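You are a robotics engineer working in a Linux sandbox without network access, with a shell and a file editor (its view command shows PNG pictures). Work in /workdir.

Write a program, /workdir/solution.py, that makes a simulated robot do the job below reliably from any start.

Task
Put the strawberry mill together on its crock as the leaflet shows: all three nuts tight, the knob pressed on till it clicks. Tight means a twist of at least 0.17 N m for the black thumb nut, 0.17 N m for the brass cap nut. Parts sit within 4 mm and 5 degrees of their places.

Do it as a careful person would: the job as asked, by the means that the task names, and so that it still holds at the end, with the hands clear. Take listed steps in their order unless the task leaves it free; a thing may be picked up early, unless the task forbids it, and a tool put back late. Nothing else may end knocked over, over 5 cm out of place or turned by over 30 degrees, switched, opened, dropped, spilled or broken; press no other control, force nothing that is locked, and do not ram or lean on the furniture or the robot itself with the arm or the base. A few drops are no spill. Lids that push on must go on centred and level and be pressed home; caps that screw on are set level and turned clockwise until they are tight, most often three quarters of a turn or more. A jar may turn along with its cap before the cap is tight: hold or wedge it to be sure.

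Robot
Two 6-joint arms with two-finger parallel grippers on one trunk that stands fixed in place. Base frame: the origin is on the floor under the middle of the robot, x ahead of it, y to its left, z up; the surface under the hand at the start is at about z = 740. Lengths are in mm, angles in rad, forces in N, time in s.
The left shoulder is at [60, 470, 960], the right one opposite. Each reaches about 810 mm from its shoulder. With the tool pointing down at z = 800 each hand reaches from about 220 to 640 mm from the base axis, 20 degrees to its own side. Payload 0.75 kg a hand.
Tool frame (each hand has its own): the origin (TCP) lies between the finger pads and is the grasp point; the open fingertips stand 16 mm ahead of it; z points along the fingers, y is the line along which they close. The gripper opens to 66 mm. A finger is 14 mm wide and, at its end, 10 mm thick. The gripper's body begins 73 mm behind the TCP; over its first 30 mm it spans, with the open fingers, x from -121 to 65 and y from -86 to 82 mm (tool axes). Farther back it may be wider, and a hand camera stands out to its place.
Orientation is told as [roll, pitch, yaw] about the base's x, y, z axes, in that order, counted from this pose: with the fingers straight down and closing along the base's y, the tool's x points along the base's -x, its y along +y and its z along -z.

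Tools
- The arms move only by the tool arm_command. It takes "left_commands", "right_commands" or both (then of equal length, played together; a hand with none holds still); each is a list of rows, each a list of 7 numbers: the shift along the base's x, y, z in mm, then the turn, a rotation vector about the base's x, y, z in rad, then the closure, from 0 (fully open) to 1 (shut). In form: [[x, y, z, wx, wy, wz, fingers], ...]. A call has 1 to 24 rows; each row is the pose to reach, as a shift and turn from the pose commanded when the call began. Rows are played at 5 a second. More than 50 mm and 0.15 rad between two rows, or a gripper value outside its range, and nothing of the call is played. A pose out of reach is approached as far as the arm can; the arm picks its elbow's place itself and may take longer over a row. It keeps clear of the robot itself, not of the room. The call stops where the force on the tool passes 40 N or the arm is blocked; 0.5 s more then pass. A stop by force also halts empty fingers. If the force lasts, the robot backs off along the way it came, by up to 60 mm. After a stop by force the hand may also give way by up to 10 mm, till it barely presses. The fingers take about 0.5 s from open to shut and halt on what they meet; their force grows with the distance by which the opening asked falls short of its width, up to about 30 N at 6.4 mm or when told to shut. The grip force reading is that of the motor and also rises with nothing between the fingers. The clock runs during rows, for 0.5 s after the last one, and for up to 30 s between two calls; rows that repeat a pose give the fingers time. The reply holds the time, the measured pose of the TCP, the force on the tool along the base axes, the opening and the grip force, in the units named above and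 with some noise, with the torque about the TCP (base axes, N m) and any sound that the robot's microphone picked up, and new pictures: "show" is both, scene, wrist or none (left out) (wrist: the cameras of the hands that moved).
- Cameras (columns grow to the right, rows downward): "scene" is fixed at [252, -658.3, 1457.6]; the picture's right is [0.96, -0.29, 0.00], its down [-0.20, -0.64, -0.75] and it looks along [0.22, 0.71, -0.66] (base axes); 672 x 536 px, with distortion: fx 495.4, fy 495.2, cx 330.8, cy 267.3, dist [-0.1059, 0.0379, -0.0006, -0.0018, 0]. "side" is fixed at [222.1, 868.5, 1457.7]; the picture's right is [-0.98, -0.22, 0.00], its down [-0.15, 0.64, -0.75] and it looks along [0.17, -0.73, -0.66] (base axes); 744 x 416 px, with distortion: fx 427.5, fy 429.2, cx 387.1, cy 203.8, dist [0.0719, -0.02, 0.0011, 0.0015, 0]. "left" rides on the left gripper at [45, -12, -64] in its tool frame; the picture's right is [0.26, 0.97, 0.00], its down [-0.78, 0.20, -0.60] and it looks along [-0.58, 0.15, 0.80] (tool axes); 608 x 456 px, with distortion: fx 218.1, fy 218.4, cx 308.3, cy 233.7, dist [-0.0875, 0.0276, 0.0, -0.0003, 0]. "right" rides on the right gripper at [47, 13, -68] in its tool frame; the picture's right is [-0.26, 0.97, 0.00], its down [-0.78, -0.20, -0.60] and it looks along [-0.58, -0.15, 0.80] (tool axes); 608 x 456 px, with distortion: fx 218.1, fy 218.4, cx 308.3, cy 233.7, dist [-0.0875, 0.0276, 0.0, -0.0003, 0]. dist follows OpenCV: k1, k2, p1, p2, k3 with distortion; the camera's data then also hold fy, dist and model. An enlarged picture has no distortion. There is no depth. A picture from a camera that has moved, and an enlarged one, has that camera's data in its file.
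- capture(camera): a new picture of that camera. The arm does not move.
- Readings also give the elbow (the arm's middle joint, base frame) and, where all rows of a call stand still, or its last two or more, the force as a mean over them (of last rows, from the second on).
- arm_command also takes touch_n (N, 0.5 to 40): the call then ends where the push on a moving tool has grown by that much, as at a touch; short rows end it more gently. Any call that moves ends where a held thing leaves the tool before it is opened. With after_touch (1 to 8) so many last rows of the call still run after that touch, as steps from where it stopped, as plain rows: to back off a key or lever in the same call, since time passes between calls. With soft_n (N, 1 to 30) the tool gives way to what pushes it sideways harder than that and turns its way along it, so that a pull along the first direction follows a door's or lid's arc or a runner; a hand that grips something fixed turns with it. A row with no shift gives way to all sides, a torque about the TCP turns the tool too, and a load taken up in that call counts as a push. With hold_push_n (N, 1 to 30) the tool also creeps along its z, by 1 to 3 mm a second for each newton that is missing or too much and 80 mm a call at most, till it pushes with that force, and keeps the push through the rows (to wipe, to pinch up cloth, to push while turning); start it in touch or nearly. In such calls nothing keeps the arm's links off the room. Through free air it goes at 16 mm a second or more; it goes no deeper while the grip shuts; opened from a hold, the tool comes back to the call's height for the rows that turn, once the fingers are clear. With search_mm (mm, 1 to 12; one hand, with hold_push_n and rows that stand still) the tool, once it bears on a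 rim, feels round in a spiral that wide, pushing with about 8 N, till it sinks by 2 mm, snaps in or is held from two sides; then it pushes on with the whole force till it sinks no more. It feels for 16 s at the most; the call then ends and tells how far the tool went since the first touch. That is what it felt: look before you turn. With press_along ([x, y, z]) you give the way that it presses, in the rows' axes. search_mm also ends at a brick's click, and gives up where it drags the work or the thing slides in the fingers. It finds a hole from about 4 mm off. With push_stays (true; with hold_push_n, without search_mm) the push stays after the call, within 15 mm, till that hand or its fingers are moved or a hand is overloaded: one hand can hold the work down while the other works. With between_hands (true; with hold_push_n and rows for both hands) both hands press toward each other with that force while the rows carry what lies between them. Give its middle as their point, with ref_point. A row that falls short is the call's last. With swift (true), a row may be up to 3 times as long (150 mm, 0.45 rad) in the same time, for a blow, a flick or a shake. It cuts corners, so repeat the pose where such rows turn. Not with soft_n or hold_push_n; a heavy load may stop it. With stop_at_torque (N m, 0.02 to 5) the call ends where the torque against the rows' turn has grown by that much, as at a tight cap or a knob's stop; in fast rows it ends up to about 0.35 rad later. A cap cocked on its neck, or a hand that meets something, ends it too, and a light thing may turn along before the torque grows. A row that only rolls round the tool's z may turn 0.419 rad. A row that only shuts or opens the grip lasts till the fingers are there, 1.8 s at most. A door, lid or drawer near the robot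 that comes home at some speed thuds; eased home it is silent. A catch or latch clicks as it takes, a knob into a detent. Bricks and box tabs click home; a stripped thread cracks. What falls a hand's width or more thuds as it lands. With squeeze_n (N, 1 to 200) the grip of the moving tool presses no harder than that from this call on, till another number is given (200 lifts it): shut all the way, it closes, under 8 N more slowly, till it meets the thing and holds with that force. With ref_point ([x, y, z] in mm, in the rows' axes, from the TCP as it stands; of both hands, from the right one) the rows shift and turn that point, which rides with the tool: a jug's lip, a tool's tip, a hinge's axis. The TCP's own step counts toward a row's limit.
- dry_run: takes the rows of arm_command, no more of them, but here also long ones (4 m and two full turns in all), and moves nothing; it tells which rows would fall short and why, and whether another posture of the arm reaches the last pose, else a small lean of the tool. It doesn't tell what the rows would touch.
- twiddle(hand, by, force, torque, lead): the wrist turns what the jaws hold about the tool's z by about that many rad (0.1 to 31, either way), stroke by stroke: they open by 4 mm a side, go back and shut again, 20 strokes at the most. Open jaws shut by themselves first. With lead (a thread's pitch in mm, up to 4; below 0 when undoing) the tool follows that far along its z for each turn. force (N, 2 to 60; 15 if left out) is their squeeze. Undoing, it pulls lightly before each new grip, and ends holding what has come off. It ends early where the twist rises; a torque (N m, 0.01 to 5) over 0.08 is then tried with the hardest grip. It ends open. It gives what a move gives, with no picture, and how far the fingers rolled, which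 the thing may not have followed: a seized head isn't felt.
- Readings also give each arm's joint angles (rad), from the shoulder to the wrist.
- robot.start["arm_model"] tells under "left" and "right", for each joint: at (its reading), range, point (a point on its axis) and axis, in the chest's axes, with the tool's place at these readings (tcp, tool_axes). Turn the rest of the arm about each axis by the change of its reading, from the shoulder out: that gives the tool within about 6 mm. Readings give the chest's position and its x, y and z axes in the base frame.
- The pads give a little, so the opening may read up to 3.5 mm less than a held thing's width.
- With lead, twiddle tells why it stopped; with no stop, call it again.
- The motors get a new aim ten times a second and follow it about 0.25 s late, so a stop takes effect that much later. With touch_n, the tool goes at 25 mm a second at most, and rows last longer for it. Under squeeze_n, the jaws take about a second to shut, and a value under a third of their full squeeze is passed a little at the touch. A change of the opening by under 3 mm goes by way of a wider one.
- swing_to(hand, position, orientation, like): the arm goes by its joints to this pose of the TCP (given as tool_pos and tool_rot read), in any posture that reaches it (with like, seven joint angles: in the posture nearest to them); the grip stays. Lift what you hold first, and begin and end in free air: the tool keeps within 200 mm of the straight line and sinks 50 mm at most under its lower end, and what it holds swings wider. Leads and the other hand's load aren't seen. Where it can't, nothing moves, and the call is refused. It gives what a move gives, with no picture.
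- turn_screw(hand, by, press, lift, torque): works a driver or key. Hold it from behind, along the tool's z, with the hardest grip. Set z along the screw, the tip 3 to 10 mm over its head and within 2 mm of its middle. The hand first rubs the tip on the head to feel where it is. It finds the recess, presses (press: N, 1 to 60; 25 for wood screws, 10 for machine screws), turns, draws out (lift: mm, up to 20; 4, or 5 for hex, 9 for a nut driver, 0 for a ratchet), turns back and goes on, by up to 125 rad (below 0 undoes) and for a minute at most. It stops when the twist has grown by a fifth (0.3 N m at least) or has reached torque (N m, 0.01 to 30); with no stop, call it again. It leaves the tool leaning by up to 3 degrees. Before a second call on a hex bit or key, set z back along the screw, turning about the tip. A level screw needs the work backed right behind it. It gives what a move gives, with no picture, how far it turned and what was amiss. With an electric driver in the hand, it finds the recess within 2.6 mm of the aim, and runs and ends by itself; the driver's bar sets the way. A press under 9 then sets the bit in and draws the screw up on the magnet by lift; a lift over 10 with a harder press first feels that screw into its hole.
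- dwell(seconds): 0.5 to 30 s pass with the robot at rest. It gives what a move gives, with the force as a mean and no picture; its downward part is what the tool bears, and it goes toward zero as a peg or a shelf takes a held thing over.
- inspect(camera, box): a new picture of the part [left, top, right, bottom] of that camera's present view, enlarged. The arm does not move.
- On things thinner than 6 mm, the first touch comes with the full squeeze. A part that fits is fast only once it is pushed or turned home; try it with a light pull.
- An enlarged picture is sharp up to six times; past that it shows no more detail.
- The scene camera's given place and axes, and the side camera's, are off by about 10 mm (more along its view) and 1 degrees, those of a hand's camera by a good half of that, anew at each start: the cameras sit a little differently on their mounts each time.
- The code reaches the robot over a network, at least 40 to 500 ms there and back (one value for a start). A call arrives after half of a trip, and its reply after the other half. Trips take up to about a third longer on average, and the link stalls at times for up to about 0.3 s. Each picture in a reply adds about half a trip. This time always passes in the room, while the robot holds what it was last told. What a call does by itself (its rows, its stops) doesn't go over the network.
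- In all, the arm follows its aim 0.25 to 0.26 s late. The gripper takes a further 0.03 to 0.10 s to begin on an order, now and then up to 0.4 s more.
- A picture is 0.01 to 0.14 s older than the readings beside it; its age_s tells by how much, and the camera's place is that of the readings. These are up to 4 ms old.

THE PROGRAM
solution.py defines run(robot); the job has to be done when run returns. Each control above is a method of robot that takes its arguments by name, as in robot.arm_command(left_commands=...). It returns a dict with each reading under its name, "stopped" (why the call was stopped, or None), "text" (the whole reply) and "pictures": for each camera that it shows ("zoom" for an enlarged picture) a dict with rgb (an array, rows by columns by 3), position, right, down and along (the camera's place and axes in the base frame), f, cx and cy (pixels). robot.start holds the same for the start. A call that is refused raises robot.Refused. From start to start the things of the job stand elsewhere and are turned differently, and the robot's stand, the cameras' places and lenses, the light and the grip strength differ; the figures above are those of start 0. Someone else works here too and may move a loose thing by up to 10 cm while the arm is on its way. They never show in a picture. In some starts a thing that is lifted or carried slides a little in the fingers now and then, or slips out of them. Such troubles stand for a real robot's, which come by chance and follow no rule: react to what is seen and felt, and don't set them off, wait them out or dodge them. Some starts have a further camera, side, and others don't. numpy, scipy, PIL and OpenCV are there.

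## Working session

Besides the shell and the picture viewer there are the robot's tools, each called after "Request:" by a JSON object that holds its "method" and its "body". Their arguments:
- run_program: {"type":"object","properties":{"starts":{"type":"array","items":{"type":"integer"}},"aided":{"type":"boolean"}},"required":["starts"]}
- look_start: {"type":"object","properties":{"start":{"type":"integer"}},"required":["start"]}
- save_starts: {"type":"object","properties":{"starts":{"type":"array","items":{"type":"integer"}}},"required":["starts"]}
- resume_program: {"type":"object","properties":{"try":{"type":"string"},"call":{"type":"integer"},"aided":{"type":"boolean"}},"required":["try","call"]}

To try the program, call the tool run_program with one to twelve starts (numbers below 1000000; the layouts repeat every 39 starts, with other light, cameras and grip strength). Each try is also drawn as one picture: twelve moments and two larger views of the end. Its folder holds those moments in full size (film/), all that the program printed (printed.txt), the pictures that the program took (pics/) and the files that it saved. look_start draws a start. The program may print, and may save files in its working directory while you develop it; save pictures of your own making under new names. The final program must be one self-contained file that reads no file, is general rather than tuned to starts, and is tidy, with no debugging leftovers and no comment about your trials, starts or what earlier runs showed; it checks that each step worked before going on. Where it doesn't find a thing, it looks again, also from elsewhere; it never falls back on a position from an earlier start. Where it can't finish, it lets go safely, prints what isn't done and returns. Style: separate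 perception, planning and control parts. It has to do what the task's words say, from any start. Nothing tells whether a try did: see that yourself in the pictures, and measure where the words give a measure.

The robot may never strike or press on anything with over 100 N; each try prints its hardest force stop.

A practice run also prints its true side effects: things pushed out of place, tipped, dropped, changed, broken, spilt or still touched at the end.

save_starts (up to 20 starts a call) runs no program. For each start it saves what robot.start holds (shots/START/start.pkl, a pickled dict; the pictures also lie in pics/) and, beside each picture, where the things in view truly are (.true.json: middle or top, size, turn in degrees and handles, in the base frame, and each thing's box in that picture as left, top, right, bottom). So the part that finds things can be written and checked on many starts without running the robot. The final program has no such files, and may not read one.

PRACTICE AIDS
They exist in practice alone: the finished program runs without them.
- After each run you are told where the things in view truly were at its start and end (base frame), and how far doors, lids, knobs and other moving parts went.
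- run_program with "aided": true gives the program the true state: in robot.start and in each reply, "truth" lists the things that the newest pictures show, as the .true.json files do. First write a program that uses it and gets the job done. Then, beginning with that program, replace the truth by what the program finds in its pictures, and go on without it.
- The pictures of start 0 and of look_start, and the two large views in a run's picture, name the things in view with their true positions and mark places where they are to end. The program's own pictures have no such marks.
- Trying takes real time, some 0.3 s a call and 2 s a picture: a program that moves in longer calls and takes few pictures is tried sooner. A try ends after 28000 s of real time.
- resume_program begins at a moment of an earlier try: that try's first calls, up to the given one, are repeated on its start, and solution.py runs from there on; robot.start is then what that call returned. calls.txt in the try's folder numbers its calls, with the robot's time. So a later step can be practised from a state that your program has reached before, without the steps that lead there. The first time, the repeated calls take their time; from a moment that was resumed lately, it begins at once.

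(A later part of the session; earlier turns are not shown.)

```bash
cd /workdir; cat src/00_head.py src/10_shape.py src/15_parts.py
```

```text
"""Assemble the strawberry mill on its crock.

The file has five parts: geometry, the parts' shapes, perception, control and
planning, followed by the job itself.  Lengths are in mm, angles in rad.  A pose
is a 4 x 4 matrix; a part's frame has its origin in the middle of its underside
and z up.
"""
import copy
import itertools

import cv2
import numpy as np
from scipy import ndimage
from scipy.spatial import ConvexHull, cKDTree
from scipy.spatial.transform import Rotation

# =============================================================================
# Geometry
# =============================================================================

DEG = np.pi / 180
UP = np.array([0.0, 0.0, 1.0])
FINGERS_DOWN = np.diag([-1.0, 1.0, -1.0])


def unit(v):
    v = np.asarray(v, float)
    return v / np.maximum(np.linalg.norm(v, axis=-1, keepdims=True), 1e-9)


def norm(v):
    return float(np.linalg.norm(v))


def wrap(angle, period=2 * np.pi):
    return (angle + period / 2) % period - period / 2


def turn(vector):
    """Rotation matrix of a rotation vector."""
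    return cv2.Rodrigues(np.asarray(vector, float))[0]


def turn_of(matrix):
    """Rotation vector of a rotation matrix."""
    return Rotation.from_matrix(matrix[:3, :3]).as_rotvec()


def about_z(angle):
    return turn([0, 0, angle])


def turn_between(a, b):
    """The smallest rotation that takes direction a to direction b."""
    a, b = unit(a), unit(b)
    axis = np.cross(a, b)
    return turn(unit(axis) * np.arctan2(norm(axis), a @ b))


def pose(position=(0, 0, 0), rotation=None):
    result = np.eye(4)
    result[:3, 3] = position
    if rotation is not None:
        result[:3, :3] = rotation
    return result


def standing(x, y, z, yaw=0.0):
    return pose((x, y, z), about_z(yaw))


def inverse(frame):
    return pose(-frame[:3, :3].T @ frame[:3, 3], frame[:3, :3].T)


def carry(frame, points):
    """Points given in a frame, expressed in that frame's parent."""
    return np.asarray(points, float) @ frame[:3, :3].T + frame[:3, 3]


def shifted(frame, by):
    return pose(frame[:3, 3] + by, frame[:3, :3])


def turned_about(frame, point, rotation):
    return pose(point + rotation @ (frame[:3, 3] - point), rotation @ frame[:3, :3])


def move_about(centre, vector):
    """The move made of a shift and a turn about centre."""
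    rotation = turn(vector[3:])
    return pose(centre + vector[:3] - rotation @ centre, rotation)


def difference(frame, goal, centre):
    """The shift and the turn about centre that take a frame to its goal."""
    move = goal @ inverse(frame)
    return np.r_[carry(move, centre) - centre, turn_of(move)]


def yaw_of(frame):
    return float(np.arctan2(frame[1, 0], frame[0, 0]))


def tilt_of(frame):
    return float(np.arccos(np.clip(frame[2, 2], -1, 1)))


def heading(angle):
    return np.array([np.cos(angle), np.sin(angle), 0.0])


def bearing(vector):
    return float(np.arctan2(vector[1], vector[0]))


def skew(v):
    return np.array([[0, -v[2], v[1]], [v[2], 0, -v[0]], [-v[1], v[0], 0]])


# =============================================================================
# The parts' shapes
# =============================================================================

# A cue tells how the colour changes from a face across its edge, as a direction
# in (brightness, red over blue, red over green).  Its negative suits a hole.
CUES = np.array([(0, 0, 0), (0, 1, 0), (0, 0, -1), (0, -1, 0), (1, 0, 0), (-1, 0, 0)], float)
PLAIN, COOL, RED, WARM, DARK, BRIGHT = range(6)
SKIN = 0.3


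def cue_vectors(cues):
    cues = np.asarray(cues).astype(int)
    return CUES[np.abs(cues)] * np.sign(cues)[..., None]


class Shape:
    """A rigid body as the cameras see it: edges, round walls and solid matter.

    An edge sample is a row of point, tangent, weight and cue; outlines run anticlockwise.
    """

    def __init__(self, spacing, period=0.0):
        self.spacing = spacing
        self.period = period    # the turn after which it looks the same; 0 if it is round
        self.edges = np.zeros((0, 8))
        self.walls = []
        self.solids = []
        self._grid = self._surface = None

    @property
    def middle(self):
        return np.r_[np.mean([self.edges[:, 0].min(), self.edges[:, 0].max()]).round(), 0, self.edges[:, 2].mean()]

    def _line(self, a, b, weight, cue, least=1):
        count = max(least, round(norm(b - a) / self.spacing))
        along = (np.arange(count)[:, None] + 0.5) / count
        return np.c_[a + along * (b - a), np.tile([*unit(b - a), weight, cue], (count, 1))]

    def ring(self, radius, z, cue=PLAIN, weight=1.0, at=(0, 0), skip=None):
        """A level circular edge; skip(x, y) marks stretches where there is none."""
        count = max(20, int(2 * np.pi * round(radius) / self.spacing))
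        a = (np.arange(count) + 0.5) * 2 * np.pi / count
        x, y, one = at[0] + radius * np.cos(a), at[1] + radius * np.sin(a), np.ones(count)
        rows = np.c_[x, y, z * one, -np.sin(a), np.cos(a), 0 * one, weight * one, cue * one]
        self.edges = np.vstack([self.edges, rows if skip is None else rows[~skip(x, y)]])

    def path(self, corners, cue=PLAIN, weight=1.0):
        """Straight edges through the given corners."""
        corners = np.asarray(corners, float)
        self.edges = np.vstack([self.edges] + [self._line(a, b, weight, cue) for a, b in zip(corners, corners[1:])])

    def outline(self, corners, z, cue=PLAIN, weight=1.0, closed=True):
        self.path([(x, y, z) for x, y in list(corners) + list(corners[:closed])], cue, weight)

    def wall(self, r0, z0, r1, z1, cue=PLAIN, weight=1.0, at=(0, 0)):
        """A round wall, whose outline depends on the viewpoint."""
        self.walls.append((np.array(at, float), r0, z0, r1, z1, weight, cue))

    def lathe(self, profile, at=(0, 0)):
        """Solid matter: a polygon of (radius, z) turned about an upright axis."""
        profile = np.array(profile, float)
        reach = profile[:, 0].max()
        low = (at[0] - reach, at[1] - reach, profile[:, 1].min())
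        high = (at[0] + reach, at[1] + reach, profile[:, 1].max())
        mirrored = np.where(profile[:, :1] == 0, profile - (2, 0), profile)
        self.solids.append((low, high, lambda x, y, z: within(mirrored, np.hypot(x - at[0], y - at[1]), z)))

    def rod(self, radius, z0, z1, at=(0, 0)):
        self.lathe([(0, z0), (radius, z0), (radius, z1), (0, z1)], at)

    def prism(self, corners, z0, z1, holes=()):
        """Solid matter: a polygon raised from z0 to z1, less round holes (x, y, radius)."""
        corners = np.array(corners, float)

        def inside(x, y, z):
            solid = within(corners, x, y) & (z > z0 + SKIN) & (z < z1 - SKIN)
            for hx, hy, radius in holes:
                solid &= np.hypot(x - hx, y - hy) > radius + SKIN
            return solid
        self.solids.append(((*corners.min(0), z0), (*corners.max(0), z1), inside))

    def hull(self, corners):
        """Solid matter: the convex hull of some corners."""
        corners = np.array(corners, float)
        faces = ConvexHull(corners).equations

        def inside(x, y, z):
            return np.all([a * x + b * y + c * z + d < -SKIN for a, b, c, d in faces], axis=0)
        self.solids.append((corners.min(0), corners.max(0), inside))

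    def pin(self, radius, z0, z1, chamfer, weight=1.0, at=(0, 0)):
        """An upright round pin with a chamfered end."""
        self.wall(radius, z0, radius, z1 - chamfer, PLAIN, weight, at)
        self.ring(radius, z1 - chamfer, PLAIN, weight * 0.6, at)
        self.ring(radius - chamfer, z1, PLAIN, weight * 0.6, at)
        self.rod(radius, z0, z1 - chamfer / 2, at)

    def edges_from(self, eye):
        """All edge samples, with the outlines of round walls as seen from eye."""
        rows = [self.edges]
        for at, r0, z0, r1, z1, weight, cue in self.walls:
            away = eye[:2] - at
            cosine = (r0 + (r1 - r0) * (eye[2] - z0) / (z1 - z0)) / max(norm(away), 1e-6)
            for side in (1, -1) if abs(cosine) < 0.9 else ():
                out = heading(bearing(away) + side * np.arccos(cosine))
                rows.append(self._line((*at, z0) + r0 * out, (*at, z1) + r1 * out, weight, cue * side, 3))
        return np.vstack(rows)

    def grid(self):
        """The solid matter as (lowest corner, cell size, boolean cells)."""
        if self._grid is None:
            low = np.min([s[0] for s in self.solids], axis=0) - 2
            high = np.max([s[1] for s in self.solids], axis=0) + 2
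            cell = 0.5 if np.prod(high - low) < 6e5 else 1.0 if np.prod(high - low) < 5e6 else 4.0
            low, high = low - cell, high + cell
            axes = [np.arange(a, b, cell) + cell / 2 for a, b in zip(low, high)]
            cells = np.zeros([len(a) for a in axes], bool)
            for a, b, inside in self.solids:
                span = [slice(*np.searchsorted(axis, (u, v))) for axis, u, v in zip(axes, a, b)]
                cells[tuple(span)] |= inside(*np.meshgrid(*[x[s] for x, s in zip(axes, span)], indexing='ij'))
            self._grid = low, cell, cells
        return self._grid

    def surface(self):
        """A search tree of points that cover the surface."""
        if self._surface is None:
            low, cell, cells = self.grid()
            index = np.argwhere(cells & ~ndimage.binary_erosion(cells))
            self._surface = cKDTree(low + cell * (index[np.unique(index // 2 @ (1e8, 1e4, 1), return_index=True)[1]] + 0.5))
        return self._surface

    def cloud(self, spacing):
        points = self.surface().data
        return points[np.unique(np.floor(points / spacing) @ (1e8, 1e4, 1), return_index=True)[1]]

    def contains(self, points):
        low, cell, cells = self.grid()
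        index = np.clip(((points - low) / cell).astype(int), 0, np.array(cells.shape) - 1)
        return cells[index[..., 0], index[..., 1], index[..., 2]]

    def hides(self, points, eye):
        """Which of the points this body hides from eye (all in its own frame)."""
        low, cell, cells = self.grid()
        high = low + cell * np.array(cells.shape)
        ray = unit(eye - points)
        ray[np.abs(ray) < 1e-6] = 1e-6
        a, b = (low - points) / ray, (high - points) / ray
        enter = np.maximum(np.minimum(a, b).max(1), 1.2)
        leave = np.minimum(np.maximum(a, b).min(1), np.linalg.norm(eye - points, axis=1))
        crossing = np.flatnonzero(leave > enter)
        hidden = np.zeros(len(points), bool)
        if len(crossing):
            enter, leave = enter[crossing, None], leave[crossing, None]
            steps = enter + (leave - enter) * np.linspace(0, 1, int((leave - enter).max() / cell / 1.3) + 2)
            hidden[crossing] = self.contains(points[crossing, None] + steps[..., None] * ray[crossing, None]).any(1)
        return hidden


def within(polygon, x, y):
    """Which points lie inside a polygon by more than the skin's depth."""
    scale = 10
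    low = polygon.min(0) - 1
    size = ((polygon.max(0) + 1 - low) * scale).astype(int)
    mask = np.zeros(size[::-1], np.uint8)
    cv2.fillPoly(mask, [np.round((polygon - low) * scale).astype(np.int32)], 1)
    deep = cv2.distanceTransform(mask, cv2.DIST_L2, 3) > SKIN * scale
    column = np.clip(((x - low[0]) * scale).astype(int), 0, size[0] - 1)
    row = np.clip(((y - low[1]) * scale).astype(int), 0, size[1] - 1)
    return deep[row, column]


def rectangle(x0, x1, y0, y1):
    return [(x0, y0), (x1, y0), (x1, y1), (x0, y1)]


def arc(radius, start, end, count, at=(0, 0)):
    return [(at[0] + radius * np.cos(a), at[1] + radius * np.sin(a)) for a in np.linspace(start, end, count)]


def hexagon(across_flats, phase=0.0):
    return arc(across_flats / np.sqrt(3), phase, phase + 300 * DEG, 6)


def crock_shape():
    s = Shape(1.5, np.pi)
    s.ring(69, 105, COOL, skip=lambda x, y: abs(y) < 22)
    s.ring(62.8, 105, -BRIGHT)
    s.wall(69, 8, 69, 100, weight=0.5)
    s.lathe([(0, 0), (63, 0), (69, 6), (69, 105), (65.9, 106), (62.8, 105), (62.8, 6), (0, 6)])
    ridge = [(14.35, 106), (17.35, 110.6), (21.9, 110.5)]
    for k in (1, -1):
        s.path([(k * 101.9, -k * 19, 102.8), (k * 101.9, k * 19, 102.8)], COOL, 2)
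        s.prism(rectangle(k * 64, k * 101.5, -20.6, 20.6), 94, 104.5)
        for j in (1, -1):
            for y, z in ridge:
                s.path([(k * 76.5, j * y, z), (k * 99.5, j * y, z)], weight=2)
            for x in (76, 99.9):
                s.path([(k * x, j * y, z) for y, z in ridge], weight=2)
            s.hull([(k * x, j * y, z) for x in (76, 99.9) for y, z in ridge + [(14.5, 104), (19, 104)]])
    return s


def hopper_shape():
    s = Shape(1.5, np.pi)
    s.ring(68, 49, COOL, skip=lambda x, y: abs(y) < 15)
    s.ring(57.7, 49, -COOL)
    s.ring(46.65, 2.9, COOL)
    s.ring(36.8, 2.9, -COOL)
    s.ring(68, 45.2, weight=0.3, skip=lambda x, y: abs(y) < 15)
    s.lathe([(36.8, 0), (48.7, 0), (60.5, 45.2), (68, 45.2), (68, 49), (57.7, 49), (46.65, 2.9), (36.8, 2.9)])
    for k in (1, -1):
        s.outline([(k * 66.5, -k * 13.3), (k * 99.8, -k * 13.3), (k * 99.8, k * 13.3), (k * 66.5, k * 13.3)],
                  48.6, COOL, closed=False)
        s.prism(rectangle(k * 63, k * 99.8, -13.3, 13.3), 45.2, 48.6)
        s.pin(2.9, 48.6, 62.8, 0.9, at=(k * STUD_X, 0))
    return s


def sieve_shape():
    s = Shape(0.8)
    s.ring(44, 3, COOL)
    s.ring(44, 0, weight=0.3)
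    s.rod(44, 0, 3)
    s.pin(5.5, 3, 21, 2.0)
    return s


def paddle_shape():
    s = Shape(0.7, np.pi)
    s.ring(10.3, 24)
    s.wall(10.3, 6, 10.3, 24, weight=0.5)
    s.rod(10.3, 0, 24)
    s.wall(6, 24, 6, 52)
    s.ring(6, 52, weight=0.5)
    s.rod(6, 0, 52)
    corners = hexagon(9.6, -30 * DEG)
    s.outline(corners, 60)
    s.prism(corners, 51, 60)
    for x, y in corners:
        s.path([(x, y, 52), (x, y, 60)])
    s.pin(2.85, 60, 67, 0.8)
    for start in (0, np.pi):
        rim = np.c_[arc(42, start, start + 120.5 * DEG, 13), np.linspace(3, 19, 13)]
        hub = rim * (0.25, 0.25, 1)
        s.path([hub[0], *rim, hub[-1]], DARK)
        for k in range(0, 12, 2):
            patch = np.vstack([rim[k:k + 3], hub[k:k + 3]])
            s.hull(np.vstack([patch - (0, 0, 0.5), patch - (0, 0, 3)]))
    return s


def bar_shape():
    s = Shape(1.0, np.pi)
    corners = rectangle(-100, 100, -13, 13)
    holes = [(0, 0, 6.3), (STUD_X, 0, 3.5), (-STUD_X, 0, 3.5)]
    s.outline(corners, 6, RED)
    s.outline(corners, 0, RED, 0.5)
    for x, y, radius in holes:
        s.ring(radius, 6, -RED, at=(x, y))
    s.prism(corners, 0, 6, holes)
    return s


def nut_shape():
    s = Shape(0.5)
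    s.ring(12.0, 14, COOL)
    s.ring(3.25, 14, DARK)
    s.wall(12.4, 4.4, 12.4, 13.5, DARK)
    s.ring(12.4, 4.4, DARK, 0.5)
    s.lathe([(0, 0), (8, 0), (8, 4.4), (12.4, 4.4), (12.4, 14), (0, 14)])
    return s


def drum_shape(radius, height, cue):
    """A plain upright cylinder with a chamfered top."""
    s = Shape(0.5)
    s.ring(radius - 1.2, height)
    s.ring(radius, height - 1.2, cue, 0.6)
    s.wall(radius, 0.5, radius, height - 1.2, cue)
    s.ring(radius, 0.5, cue, 0.5)
    s.lathe([(0, 0), (radius, 0), (radius, height - 1.2), (radius - 1.2, height), (0, height)])
    return s


def crank_shape():
    """The origin lies in the hexagon hole, and x points to the pin."""
    s = Shape(0.6, 2 * np.pi)
    half = arc(7.9, 0, 88.6 * DEG, 5, (56.3, 1.1)) + arc(5.1, 88.6 * DEG, np.pi, 5, (-5.75, 5.4))
    corners = half + [(x, -y) for x, y in half[::-1]]
    s.outline(corners, 7.6, COOL)
    s.outline(corners, 0, weight=0.3)
    s.outline(hexagon(10.05, 30 * DEG), 7.6, -COOL)
    s.prism(corners, 0, 7.6, [(0, 0, 5.2)])
    s.pin(3.9, 7.6, 26, 1.4, at=(CRANK_ARM, 0))
    return s


def peg_shape(radius, height, chamfer):
    s = Shape(0.25)
    s.pin(radius, 0, height, chamfer)
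    return s


def tray_shape(rests):
    """A tray, with x along its long side; rests holds the wooden pieces on it as (outline, height)."""
    s = Shape(3.0, 2 * np.pi)
    s.prism(rectangle(-160, 160, -120, 120), 0, 4)
    for k in (1, -1):
        s.prism(rectangle(k * 153, k * 160, -120, 120), 0, 17)
        s.prism(rectangle(-160, 160, k * 113, k * 120), 0, 17)
    for corners, height in rests:
        s.prism(corners, 0, height)
    return s


def leaflet_shape():
    """The board that leans back; the origin is the middle of its foot."""
    s = Shape(3.0, 2 * np.pi)
    s.hull([(x, y, z) for x, z in ((0, 0), (195, 0), (195, 268), (0, 6)) for y in (-215, 215)])
    return s


def finger_shape(side):
    """One finger of the shut gripper, in the tool's frame; side is the sign of its y."""
    front, rear, outer = (8.35, 0, 16), (-1.55, 0, 16), (8.35, 1.6, 16)
    front_root, rear_root, outer_root = (18.3, 5.3, -35), (-22.4, 5.75, -45), (18.7, 23.9, -35)
    mirror = np.array([1, side, 1.0])
    s = Shape(0.8)
    s.path(np.array([front, rear]) * mirror, weight=3)
    for a, b, share in ((rear, rear_root, 0.7), (outer, outer_root, 0.6)):
        s.path(np.array([a, a + share * np.subtract(b, a)]) * mirror)
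    s.hull(np.array([front, rear, outer, (-1.55, 1.6, 16), front_root, rear_root, outer_root, (-22.4, 26, -45),
                     (21, 7, -44), (21, 26, -44), (18, 7, -60), (18, 26, -60), (-22, 7, -60), (-22, 26, -60)]) * mirror)
    return s


STUD_X = 86.2
CRANK_ARM = 54.3
SHAPES = dict(crock=crock_shape(), hopper=hopper_shape(), sieve=sieve_shape(), paddle=paddle_shape(),
              bar=bar_shape(), nut=nut_shape(), crank=crank_shape(),
              cap=drum_shape(11.5, 17, WARM), knob=drum_shape(11, 34, RED))
SHAPES.update({'left tray': tray_shape([(rectangle(-90, -80, -65, -55), 20)]),
               'right tray': tray_shape([(rectangle(x - 5, x + 5, 0, 100), 16) for x in (-50, 50)]
                                        + [(rectangle(x - 5, x + 5, -85, -35), 16) for x in (65, 95)]),
               'leaflet': leaflet_shape(), 'second nut': SHAPES['nut']})
SHAPES.update({'stud': peg_shape(2.9, 8.2, 0.9), 'thread': peg_shape(2.85, 7.4, 0.8), 'crank pin': peg_shape(3.9, 18.4, 1.4)})
FINGERS = {side: finger_shape(side) for side in (1, -1)}


def fingers_at(tool, gap):
    return [Body(shape, tool @ pose((0, side * gap / 2, 0))) for side, shape in FINGERS.items()]
```

```bash
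cd /workdir; cat src/20_fit.py src/25_map.py
```

```text
# =============================================================================
# Perception
# =============================================================================

class Picture:
    """One camera picture, with the pose at which the camera is taken to be."""

    def __init__(self, data, frame=None):
        self.rgb = np.asarray(data['rgb'])
        self.height, self.width = self.rgb.shape[:2]
        self.focal = np.array([data['f'], data.get('fy', data['f'])], float)
        self.centre = np.array([data['cx'], data['cy']], float)
        self.distortion = np.array(data['dist'], float) if 'dist' in data else None
        axes = np.column_stack([data['right'], data['down'], data['along']])
        self.told = pose(data['position'], Rotation.from_matrix(axes).as_matrix())
        self.frame = self.told if frame is None else frame
        self._tones = {}

    @property
    def eye(self):
        return self.frame[:3, 3]

    def project(self, points):
        """Pixels of points; those behind the camera land far outside the picture."""
        local = (np.asarray(points, float) - self.eye) @ self.frame[:3, :3]
        depth = local[..., 2]
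        x, y = local[..., 0] / np.maximum(depth, 1e-3), local[..., 1] / np.maximum(depth, 1e-3)
        if self.distortion is not None:
            k1, k2, p1, p2 = self.distortion[:4]
            r2 = np.minimum(x * x + y * y, 4.0)
            gain = 1 + k1 * r2 + k2 * r2 * r2
            x, y = (x * gain + 2 * p1 * x * y + p2 * (r2 + 2 * x * x),
                    y * gain + p1 * (r2 + 2 * y * y) + 2 * p2 * x * y)
        pixels = np.stack([x, y], -1) * self.focal + self.centre
        return np.where(depth[..., None] > 1, np.clip(pixels, -1e4, 1e4), -1e4)

    def rays(self, pixels):
        flat = (np.asarray(pixels, float).reshape(-1, 1, 2) - self.centre) / self.focal
        if self.distortion is not None:
            flat = cv2.undistortPointsIter(flat, np.eye(3), self.distortion, None, None,
                                           (cv2.TERM_CRITERIA_COUNT, 30, 0))
        flat = flat.reshape(-1, 2)
        return unit(np.c_[flat, np.ones(len(flat))] @ self.frame[:3, :3].T)

    def shows(self, pixels, margin=2):
        return ((pixels >= margin) & (pixels <= (self.width - 1 - margin, self.height - 1 - margin))).all(-1)

    def pixels_per_mm(self, point):
        return self.focal[0] / max((point - self.eye) @ self.frame[:3, 2], 20.0)

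    def tones(self, blur):
        """Brightness and two colour contrasts, on a scale that is fair to dark things."""
        if blur not in self._tones:
            r, g, b = cv2.split(np.log(cv2.GaussianBlur(self.rgb.astype(np.float32), (0, 0), blur) + 30))
            self._tones[blur] = cv2.merge([(r + g + b) / 3, 0.9 * (r - b), 0.9 * (r - g)])
        return self._tones[blur]

    def sample(self, image, pixels):
        pixels = pixels.astype(np.float32)
        return cv2.remap(image, pixels[..., 0], pixels[..., 1], cv2.INTER_LINEAR, borderMode=cv2.BORDER_REPLICATE)


class Body:
    """A shape at a pose."""

    def __init__(self, shape, frame):
        self.shape, self.frame = shape, frame

    def hides(self, points, eye):
        back = inverse(self.frame)
        return self.shape.hides(carry(back, points), carry(back, eye))

    def distances(self, points, most):
        """How far the points are from the surface, up to a limit."""
        tree, local = self.shape.surface(), carry(inverse(self.frame), points)
        near = np.all((local > tree.mins - most) & (local < tree.maxes + most), axis=1)
        found = np.full(len(points), float(most))
        found[near] = np.minimum(tree.query(local[near], distance_upper_bound=most)[0], most)
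        return found

    def moved(self, move):
        return Body(self.shape, move @ self.frame)

    @property
    def middle(self):
        return carry(self.frame, self.shape.middle)


def visible_edges(picture, bodies, blockers=(), limit=500):
    """Samples of the bodies' edges that the picture should show."""
    found = []
    for body in bodies:
        rows = body.shape.edges_from(carry(inverse(body.frame), picture.eye))
        found.append(np.c_[carry(body.frame, rows[:, :3]), rows[:, 3:6] @ body.frame[:3, :3].T, rows[:, 6:]])
    found = np.vstack(found)
    found = found[picture.shows(picture.project(found[:, :3]), 3)]
    found = found[np.abs(np.sum(unit(found[:, :3] - picture.eye) * found[:, 3:6], 1)) < 0.97]
    found = thinned(found, 2 * limit)
    for body in [*blockers, *bodies]:
        found = found[~body.hides(found[:, :3], picture.eye)]
    return thinned(found, limit)


def thinned(rows, limit):
    return rows if len(rows) <= limit else rows[np.linspace(0, len(rows) - 1, limit).astype(int)]


def pixel_normals(picture, edges):
    pixels = picture.project(edges[:, :3])
    along = unit(picture.project(edges[:, :3] + 0.1 * edges[:, 3:6]) - pixels)
    return pixels, np.c_[-along[:, 1], along[:, 0]]


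EDGE_HALF = 0.035


def agreement(change, cues):
    """1 where a change of colour goes the cue's way, 0 where it goes against it."""
    return np.clip(0.6 + np.sum(change * cues, -1) / 0.06, 0, 1) + 0.3 * ~np.any(cues, axis=-1)


def edges_across(picture, pixels, normals, cues, reach, blur, most=6):
    """Edges met along each normal: their offsets in pixels and their clearness from 0 to 1."""
    step = max(0.5, blur / 2)
    count = int(reach / step) + 3
    offsets = np.arange(-count, count + 1) * step
    line = pixels[:, None] + offsets[None, :, None] * normals[:, None]
    aside = np.c_[normals[:, 1], -normals[:, 0]][:, None] * 1.6 * blur
    left, middle, right = (picture.sample(picture.tones(blur), line + k * aside) for k in (-1, 0, 1))
    change = np.gradient((left + middle + right) / 3, step, axis=1) * blur * 2.5
    slope = np.linalg.norm(change, axis=2)
    askew = np.linalg.norm(right - left, axis=2) / 3.2 * 2.5
    a, b, c = slope[:, :-2], slope[:, 1:-1], slope[:, 2:]
    strength = np.maximum(b - 1.5 * askew[:, 1:-1], 0)
    clearness = strength ** 2 / (strength ** 2 + EDGE_HALF ** 2) * (0.7 + 0.3 * strength / (strength + 0.2))
    clearness *= agreement(change[:, 1:-1], cue_vectors(cues)[:, None])
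    clearness *= (b >= a) & (b > c) & picture.shows(line[:, 1:-1], 1)
    place = offsets[1:-1] + step * 0.5 * (a - c) / np.minimum(a - 2 * b + c, -1e-9) * (clearness > 0)
    best = np.argsort(-clearness, axis=1)[:, :most]
    return np.take_along_axis(place, best, 1), np.take_along_axis(clearness, best, 1)


class EdgeEvidence:
    """The edges found in one picture near the predicted edges of some bodies."""

    def __init__(self, picture, bodies, blockers, centre, reach_mm, limit):
        edges = visible_edges(picture, bodies, blockers, limit)
        self.points, self.weights, self.count = edges[:, :3], edges[:, 6], len(edges)
        if self.count < 8:
            return
        depth = np.maximum((self.points - picture.eye) @ picture.frame[:3, 2], 20)
        self.scale = picture.focal[0] / depth
        reach = float(np.clip(reach_mm * np.median(self.scale), 3, 60))
        blur = 0.8 if reach < 9 else 1.3 if reach < 22 else 2.2
        pixels, normals = pixel_normals(picture, edges)
        self.offsets, self.clearness = edges_across(picture, pixels, normals, edges[:, 7], reach, blur)
        gradient = np.column_stack([np.sum((picture.project(self.points + 0.05 * axis) - pixels) * normals, 1) / 0.05
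                                    for axis in np.eye(3)])
        self.jacobian = np.c_[gradient, np.cross(self.points - centre, gradient)]

    def pull(self, move, spread_mm):
        """For a trial move: each sample's miss in pixels, its support and its spread in pixels."""
        spread = np.maximum(spread_mm * self.scale, 0.7)
        miss = self.offsets - (self.jacobian @ move)[:, None]
        near = self.clearness * np.exp(-0.5 * (miss / spread[:, None]) ** 2)
        total = near.sum(1)
        return (near * miss).sum(1) / (total + 1e-9), near.max(1), spread


class Fit:
    """The outcome of fitting: the move that was found and how well the edges agree."""

    def __init__(self, move, score, count, information, centre):
        self.move, self.score, self.count = move, score, count
        self.information, self.centre = information, centre


def refine(views, bodies, centre, prior, reach, finest=0.15, limit=400, start=None):
    """Move the bodies together till their edges lie on the pictures' edges.

    views holds (picture, blocking bodies); prior is the 6 x 6 information matrix
    of the move, a shift and a turn about centre.
    """
    total = np.zeros(6) if start is None else np.array(start, float)
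    reaches = [reach]
    while reaches[-1] > 5 * finest:
        reaches.append(reaches[-1] / 2.2)
    score, count, information = 0.0, 0, prior
    for reach in reaches + reaches[-1:]:
        move = move_about(centre, total)
        moved = [b.moved(move) for b in bodies]
        evidence = [EdgeEvidence(p, moved, blockers, centre + total[:3], reach, limit) for p, blockers in views]
        evidence = [e for e in evidence if e.count >= 8]
        if not evidence:
            return Fit(move, 0.0, 0, 0 * prior, centre)
        step = np.zeros(6)
        for spread in np.geomspace(reach / 2, max(reach / 4.5, finest), 7):
            information, push = prior.copy(), -prior @ (total + step)
            for e in evidence:
                miss, support, pixels = e.pull(step, spread)
                weight = e.weights * support / (support + 0.15) / pixels ** 2 * min(1.0, 80 / e.count)
                information += e.jacobian.T @ (e.jacobian * weight[:, None])
                push += e.jacobian.T @ (weight * miss)
            step += np.linalg.solve(information, push)
        total = np.r_[total[:3] + step[:3], turn_of(turn(step[3:]) @ turn(total[3:]))]
        count = sum(e.count for e in evidence)
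        score = (sum(e.weights @ e.pull(step, 1.5 * finest)[1] for e in evidence)
                 / sum(e.weights.sum() for e in evidence))
    return Fit(move_about(centre, total), float(score), count, information - prior, centre + total[:3])


def loosely(shift, tilt, yaw=None, axis=UP):
    """Information matrix for a move of about this shift, tilt of the axis and turn about it."""
    along = np.outer(axis, axis)
    information = np.zeros((6, 6))
    information[:3, :3] = np.diag(np.ones(3) / np.square(shift))
    information[3:, 3:] = (np.eye(3) - along) / tilt ** 2 + along / (yaw or tilt) ** 2
    return information


class EdgeMaps:
    """How well each pixel of a shrunk picture suits an edge of a given cue and direction."""

    def __init__(self, picture, shrink, span):
        tones = picture.tones(0.8)
        if shrink > 1:
            tones = cv2.resize(tones, None, fx=1 / shrink, fy=1 / shrink, interpolation=cv2.INTER_AREA)
        self.gx, self.gy = (cv2.Sobel(tones, cv2.CV_32F, *order) / 4 for order in ((1, 0), (0, 1)))
        xx, yy, xy = (self.gx * self.gx).sum(2), (self.gy * self.gy).sum(2), (self.gx * self.gy).sum(2)
        energy = np.hypot(xx - yy, 2 * xy)
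        self.angle = 0.5 * np.arctan2(2 * xy, xx - yy)
        self.clearness = energy / (energy + (2.2 * EDGE_HALF) ** 2)
        self.span, self.made = span, {}

    def windows(self, cue, direction):
        """Indexed by row and column, the square of the map around that pixel."""
        key = (abs(cue), (direction + 8 * (cue < 0)) % (16 if cue else 8))
        if key not in self.made:
            angle = key[1] * np.pi / 8
            match = self.clearness * np.exp(-0.5 * (wrap(self.angle - angle, np.pi) / (14 * DEG)) ** 2)
            match = match * agreement(self.gx * np.cos(angle) + self.gy * np.sin(angle), CUES[key[0]])
            wide = cv2.dilate(match.astype(np.float32), np.ones((3, 3), np.uint8))
            wide = cv2.GaussianBlur(wide, (0, 0), 1.0) - cv2.blur(wide, (21, 21)) * 0.5
            self.made[key] = np.lib.stride_tricks.sliding_window_view(
                np.pad(wide, (self.span, self.span + 2)), (2 * self.span + 1,) * 2)
        return self.made[key]


def spaced(limit, step, period=None):
    """Values from -limit to limit, or right round if that covers the period."""
    if period and 2 * limit >= period:
        count = int(np.ceil(period / step))
        return wrap(np.arange(count) * period / count, period)
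    count = int(limit / step + 0.6)
    return np.arange(-count, count + 1) * step


class Doubt:
    """How far a thing may be from where it is expected: across and along the view, tilted and turned."""

    def __init__(self, shift, depth=3.0, tilt=0.4 * DEG, yaw=3 * DEG):
        self.shift, self.depth, self.tilt, self.yaw = shift, depth, tilt, yaw


def trial_moves(picture, bodies, blockers, centre, doubt, size, grain):
    """The turns and depths worth trying, each with the edges that would then be seen."""
    axis, sight = bodies[0].frame[:3, 2], centre - picture.eye
    step = 2.5 * grain / size
    tilts = [(a, b, 0) for a, b in itertools.product(spaced(doubt.tilt, 2 * step), repeat=2)
             if np.hypot(a, b) < doubt.tilt + step]
    shown, edges = None, None
    for yaw in spaced(doubt.yaw, step, bodies[0].shape.period) if bodies[0].shape.period else [0]:
        if shown is None or abs(yaw - shown) > 12 * DEG:
            shown, move = yaw, move_about(centre, np.r_[0, 0, 0, axis * yaw])
            edges = visible_edges(picture, [b.moved(move) for b in bodies], blockers, 140)
        for tilt, depth in itertools.product(tilts, spaced(doubt.depth, step * norm(sight))):
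            lean = move_about(centre, np.r_[unit(sight) * depth, bodies[0].frame[:3, :3] @ tilt])
            rest = lean @ move_about(centre, np.r_[0, 0, 0, axis * (yaw - shown)])
            if len(edges) >= 12:
                yield rest @ move, np.c_[carry(rest, edges[:, :3]), edges[:, 3:6] @ rest[:3, :3].T, edges[:, 6:]]


def search(picture, trials, centre, reach, grain, keep):
    """Slide each trial's edges across the picture; give the moves that match best."""
    shrink = max(1, int(grain * picture.pixels_per_mm(centre)))
    span = int(np.ceil(reach * picture.pixels_per_mm(centre) / shrink))
    maps = EdgeMaps(picture, shrink, span)
    middle, found = picture.project(centre), []
    for move, edges in trials:
        pixels, normals = pixel_normals(picture, edges)
        directions = np.round(np.arctan2(normals[:, 1], normals[:, 0]) / (np.pi / 8)).astype(int)
        scores = np.zeros((2 * span + 1,) * 2, np.float32)
        for k in np.flatnonzero(picture.shows(pixels)):
            column, row = ((pixels[k] + 0.5) / shrink).astype(int)
            scores += np.float32(edges[k, 6]) * maps.windows(int(edges[k, 7]), directions[k])[row, column]
        scores /= edges[:, 6].sum()
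        peaks = np.argwhere(scores == cv2.dilate(scores, np.ones((5, 5), np.uint8)))
        found += [(scores[v, u], u, v, move) for v, u in peaks[np.argsort(-scores[tuple(peaks.T)])[:2]]]
    moves = []
    for _, u, v, move in sorted(found, key=lambda f: -f[0])[:keep]:
        ray = picture.rays(middle + shrink * np.array([u - span, v - span]))[0]
        moves.append(turned_about(move, picture.eye, turn_between(centre - picture.eye, ray)))
    return moves


def locate(picture, bodies, blockers, doubt, keep=4):
    """Find some bodies, as one rigid whole, near where they are expected."""
    points = np.vstack([carry(b.frame, b.shape.edges[:, :3]) for b in bodies])
    shown = points[picture.shows(picture.project(points))]
    axis = bodies[0].frame[:3, 2]
    centre = bodies[0].middle
    if doubt.yaw < 10 * DEG and bodies[0].shape.period and len(shown):
        centre = shown.mean(0)
    best = Fit(np.eye(4), 0.0, 0, np.zeros((6, 6)), centre)
    if len(shown) < 12 or not picture.shows(picture.project(centre), -picture.width):
        return best
    size = np.sqrt(np.mean(np.sum((shown - centre) ** 2, 1))) * 1.2
    pixel = 1 / picture.pixels_per_mm(centre)
    grain = max(np.clip(size / 45, 0.4, 1.6), pixel, doubt.shift / 40)
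    prior = loosely(max(doubt.shift, doubt.depth), doubt.tilt / 2, doubt.yaw / 2, axis)
    trials = trial_moves(picture, bodies, blockers, centre, doubt, size, grain)
    for move in search(picture, trials, centre, doubt.shift, grain, keep):
        start = np.r_[carry(move, centre) - centre, turn_of(move)]
        if doubt.yaw > 10 * DEG or doubt.tilt > 10 * DEG:
            lead = move_about(centre, np.r_[0, 0, 0, start[3:] if doubt.tilt > 10 * DEG else axis * (start[3:] @ axis)])
            start = difference(lead, move, centre)
        else:
            lead = np.eye(4)
        fit = refine([(picture, blockers)], [b.moved(lead) for b in bodies], centre, prior,
                     2.5 * grain, max(0.12, 0.4 * pixel), start=start)
        fit.move = fit.move @ lead
        best = max(best, fit, key=lambda f: f.score)
    return best


TABLE = 740.0
# How a part shows from above: its colour, its radius, the height of its upper side, and how much of that disc it fills.
LOOKS = dict(crock=('cream', 69, 90, 0.6), hopper=('steel', 68, 45, 0.6), bar=('red', 60, 20, 0.27),
             sieve=('steel', 44, 6, 0.9), paddle=('black', 42, 14, 0.6), crank=('steel', 24, 14, 0.45),
             knob=('red', 12, 24, 0.9), cap=('brass', 12, 12, 0.8), nut=('black', 13, 12, 0.7))


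def ramp(value, low, high):
    return np.clip((value - low) / (high - low), 0, 1).astype(np.float32)


def colour_shares(picture):
    """For each colour that matters, how far each pixel has it.  Wood and trays are the measure."""
    r, g, b = cv2.split(np.log(cv2.GaussianBlur(picture.rgb.astype(np.float32), (0, 0), 0.8) + 8))
    warmth, redness, yellowness, light = r - b, r - g, 2 * g - r - b, (r + g + b) / 3
    top = (warmth > 0.32) & (warmth < 0.8) & (redness < 0.35) & picture.free
    if top.sum() < 2000:
        return None
    warmth, light = warmth / np.median(warmth[top]), light - np.median(light[top])
    yellowness -= np.percentile(yellowness[top], 15)
    grey = ramp(warmth, 0.65, 0.3) * ramp(redness, -0.2, -0.1) * ramp(redness, 0.4, 0.2)
    warm = ramp(warmth, 0.6, 0.8) * ramp(redness, 0.5, 0.35)
    dark = ramp(light, -0.2, -0.7)
    return dict(steel=grey * (1 - 0.7 * dark), black=grey * (0.3 + 0.7 * dark), red=ramp(redness, 0.35, 0.7),
                cream=ramp(warmth, 0.85, 0.65) * ramp(warmth, 0.05, 0.3) * ramp(light, -0.9, -0.5),
                brass=ramp(g - b, 0.65, 1.0), yellow=warm * ramp(yellowness, 0.07, 0.15), top=warm)


def finger_mask(pictures):
    """The pixels that are dark in all of a hand's pictures: its own open fingers."""
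    lightest = np.max([cv2.cvtColor(p.rgb, cv2.COLOR_RGB2GRAY) for p in pictures], axis=0)
    return (lightest < 0.45 * np.median(lightest[:len(lightest) // 3])).astype(np.uint8)


def silhouette(picture, body):
    """The pixels that a body covers, taken as convex."""
    mask = np.zeros(picture.rgb.shape[:2], np.uint8)
    points = carry(body.frame, body.shape.cloud(max(4.0, 5 * body.shape.spacing)))
    points = points[unit(points - picture.eye) @ picture.frame[:3, 2] > 0.4]
    if len(points) > 3:
        cv2.fillConvexPoly(mask, cv2.convexHull(picture.project(points).round().astype(np.int32)), 1)
    return cv2.dilate(mask, np.ones((7, 7), np.uint8)) > 0


class TopView:
    """The table as seen from straight above, pieced together from pictures of the hands' cameras."""
    CELL = 2.5
    GRID = np.stack(np.meshgrid(np.arange(150, 950, CELL), np.arange(-700, 750, CELL), indexing='ij'), -1)

    def __init__(self, pictures):
        self.layers = [(picture, colour_shares(picture)) for picture in pictures]
        self.layers = [layer for layer in self.layers if layer[1]]

    def share(self, colour, height, known=()):
        """How much of a colour each cell shows at some height over the table, and whether it is seen at all."""
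        points = np.dstack([self.GRID, np.full(self.GRID.shape[:2], TABLE + height)])
        total, weights = np.zeros((2, *self.GRID.shape[:2]), np.float32)
        for picture, shares in self.layers:
            free = picture.free & ~np.any([silhouette(picture, body) for body in known], axis=0)
            pixels = picture.project(points)
            weight = picture.shows(pixels) * picture.sample(free.astype(np.float32), pixels)
            weight *= np.maximum(-unit(points - picture.eye)[..., 2], 0) ** 10
            total += weight * picture.sample(shares[colour], pixels)
            weights += weight
        return total / (weights + 1e-9), weights > 0.002

    def patches(self, colour, height, least_area):
        """The corners of each large patch of a colour, the largest first."""
        share, seen = self.share(colour, height)
        mask = cv2.morphologyEx(((share > 0.5) & seen).astype(np.uint8), cv2.MORPH_OPEN, np.ones((3, 3), np.uint8))
        outlines = [self.GRID[o[:, 0, 1], o[:, 0, 0]].astype(np.float32)
                    for o in cv2.findContours(mask, cv2.RETR_EXTERNAL, cv2.CHAIN_APPROX_NONE)[0]]
        return sorted((o for o in outlines if cv2.contourArea(o) > least_area), key=cv2.contourArea, reverse=True)

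    def table(self):
        """The edges of the table top, as line equations."""
        return ConvexHull(np.vstack(self.patches('top', 0, 2e4))).equations

    def trays(self):
        found = {}
        for outline in self.patches('yellow', 9, 2e4)[::-1]:
            corners = cv2.boxPoints(cv2.minAreaRect(outline))
            side = max(corners[1] - corners[0], corners[2] - corners[1], key=norm)
            x, y = corners.mean(0)
            found['left tray' if y > 0 else 'right tray'] = standing(x, y, TABLE, wrap(bearing(side), np.pi))
        return found

    def leaflet(self, known):
        """The pose of the leaflet's board, told by its pale foot on the wood."""
        share, seen = self.share('top', 3, known)
        wood = np.where(seen, 2 * share - 1, 0)
        probes = np.array([(x, y, np.sign(-x)) for x in (-20, -6, 6, 20) for y in range(-200, 201, 20)]
                          + [(x, y, 2) for x in (6, 20) for y in (-235, -220, 220, 235)], float)
        places = self.GRID[150:300:2, 160:400:4].reshape(-1, 2)
        best = []
        for yaw in spaced(20 * DEG, 2 * DEG):
            cells = (places[:, None] + probes[:, :2] @ about_z(yaw)[:2, :2].T - self.GRID[0, 0]) / self.CELL
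            scores = ndimage.map_coordinates(wood, cells.transpose(2, 0, 1), order=0) @ probes[:, 2]
            best.append((scores.max(), standing(*places[scores.argmax()], TABLE, yaw)))
        return max(best, key=lambda found: found[0])[1]

    def candidates(self, name, known, table):
        """Places that look like a part, the likeliest first; known bodies are left out of the pictures."""
        colour, radius, height, fill = LOOKS[name.split()[-1]]
        share, seen = self.share(colour, height, known)
        inside = np.min(-self.GRID @ table[:, :2].T - table[:, 2], axis=-1)
        seen = (seen & (inside > 2)).astype(np.float32)
        span = np.arange(-int(radius / 2 + 6), int(radius / 2 + 6) + 1) * self.CELL
        away = np.hypot(*np.meshgrid(span, span))
        means = []
        for kernel in (away < radius, (away > radius + 4) & (away < 1.25 * radius + 13)):
            kernel = kernel.astype(np.float32) / kernel.sum()
            means.append(cv2.filter2D(share * seen, -1, kernel) / np.maximum(cv2.filter2D(seen, -1, kernel), 0.5))
        response = (means[0] - 0.8 * means[1]) / fill * (inside > 0)
        peaks = (response == ndimage.maximum_filter(response, int(max(radius, 20) / self.CELL) * 2 + 1)) & (response > 0.2)
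        print(name, np.sort(response[peaks])[::-1][:4], file=LOG)  #dev
        return [np.r_[place, TABLE] for place in self.GRID[peaks][np.argsort(-response[peaks])]]
```

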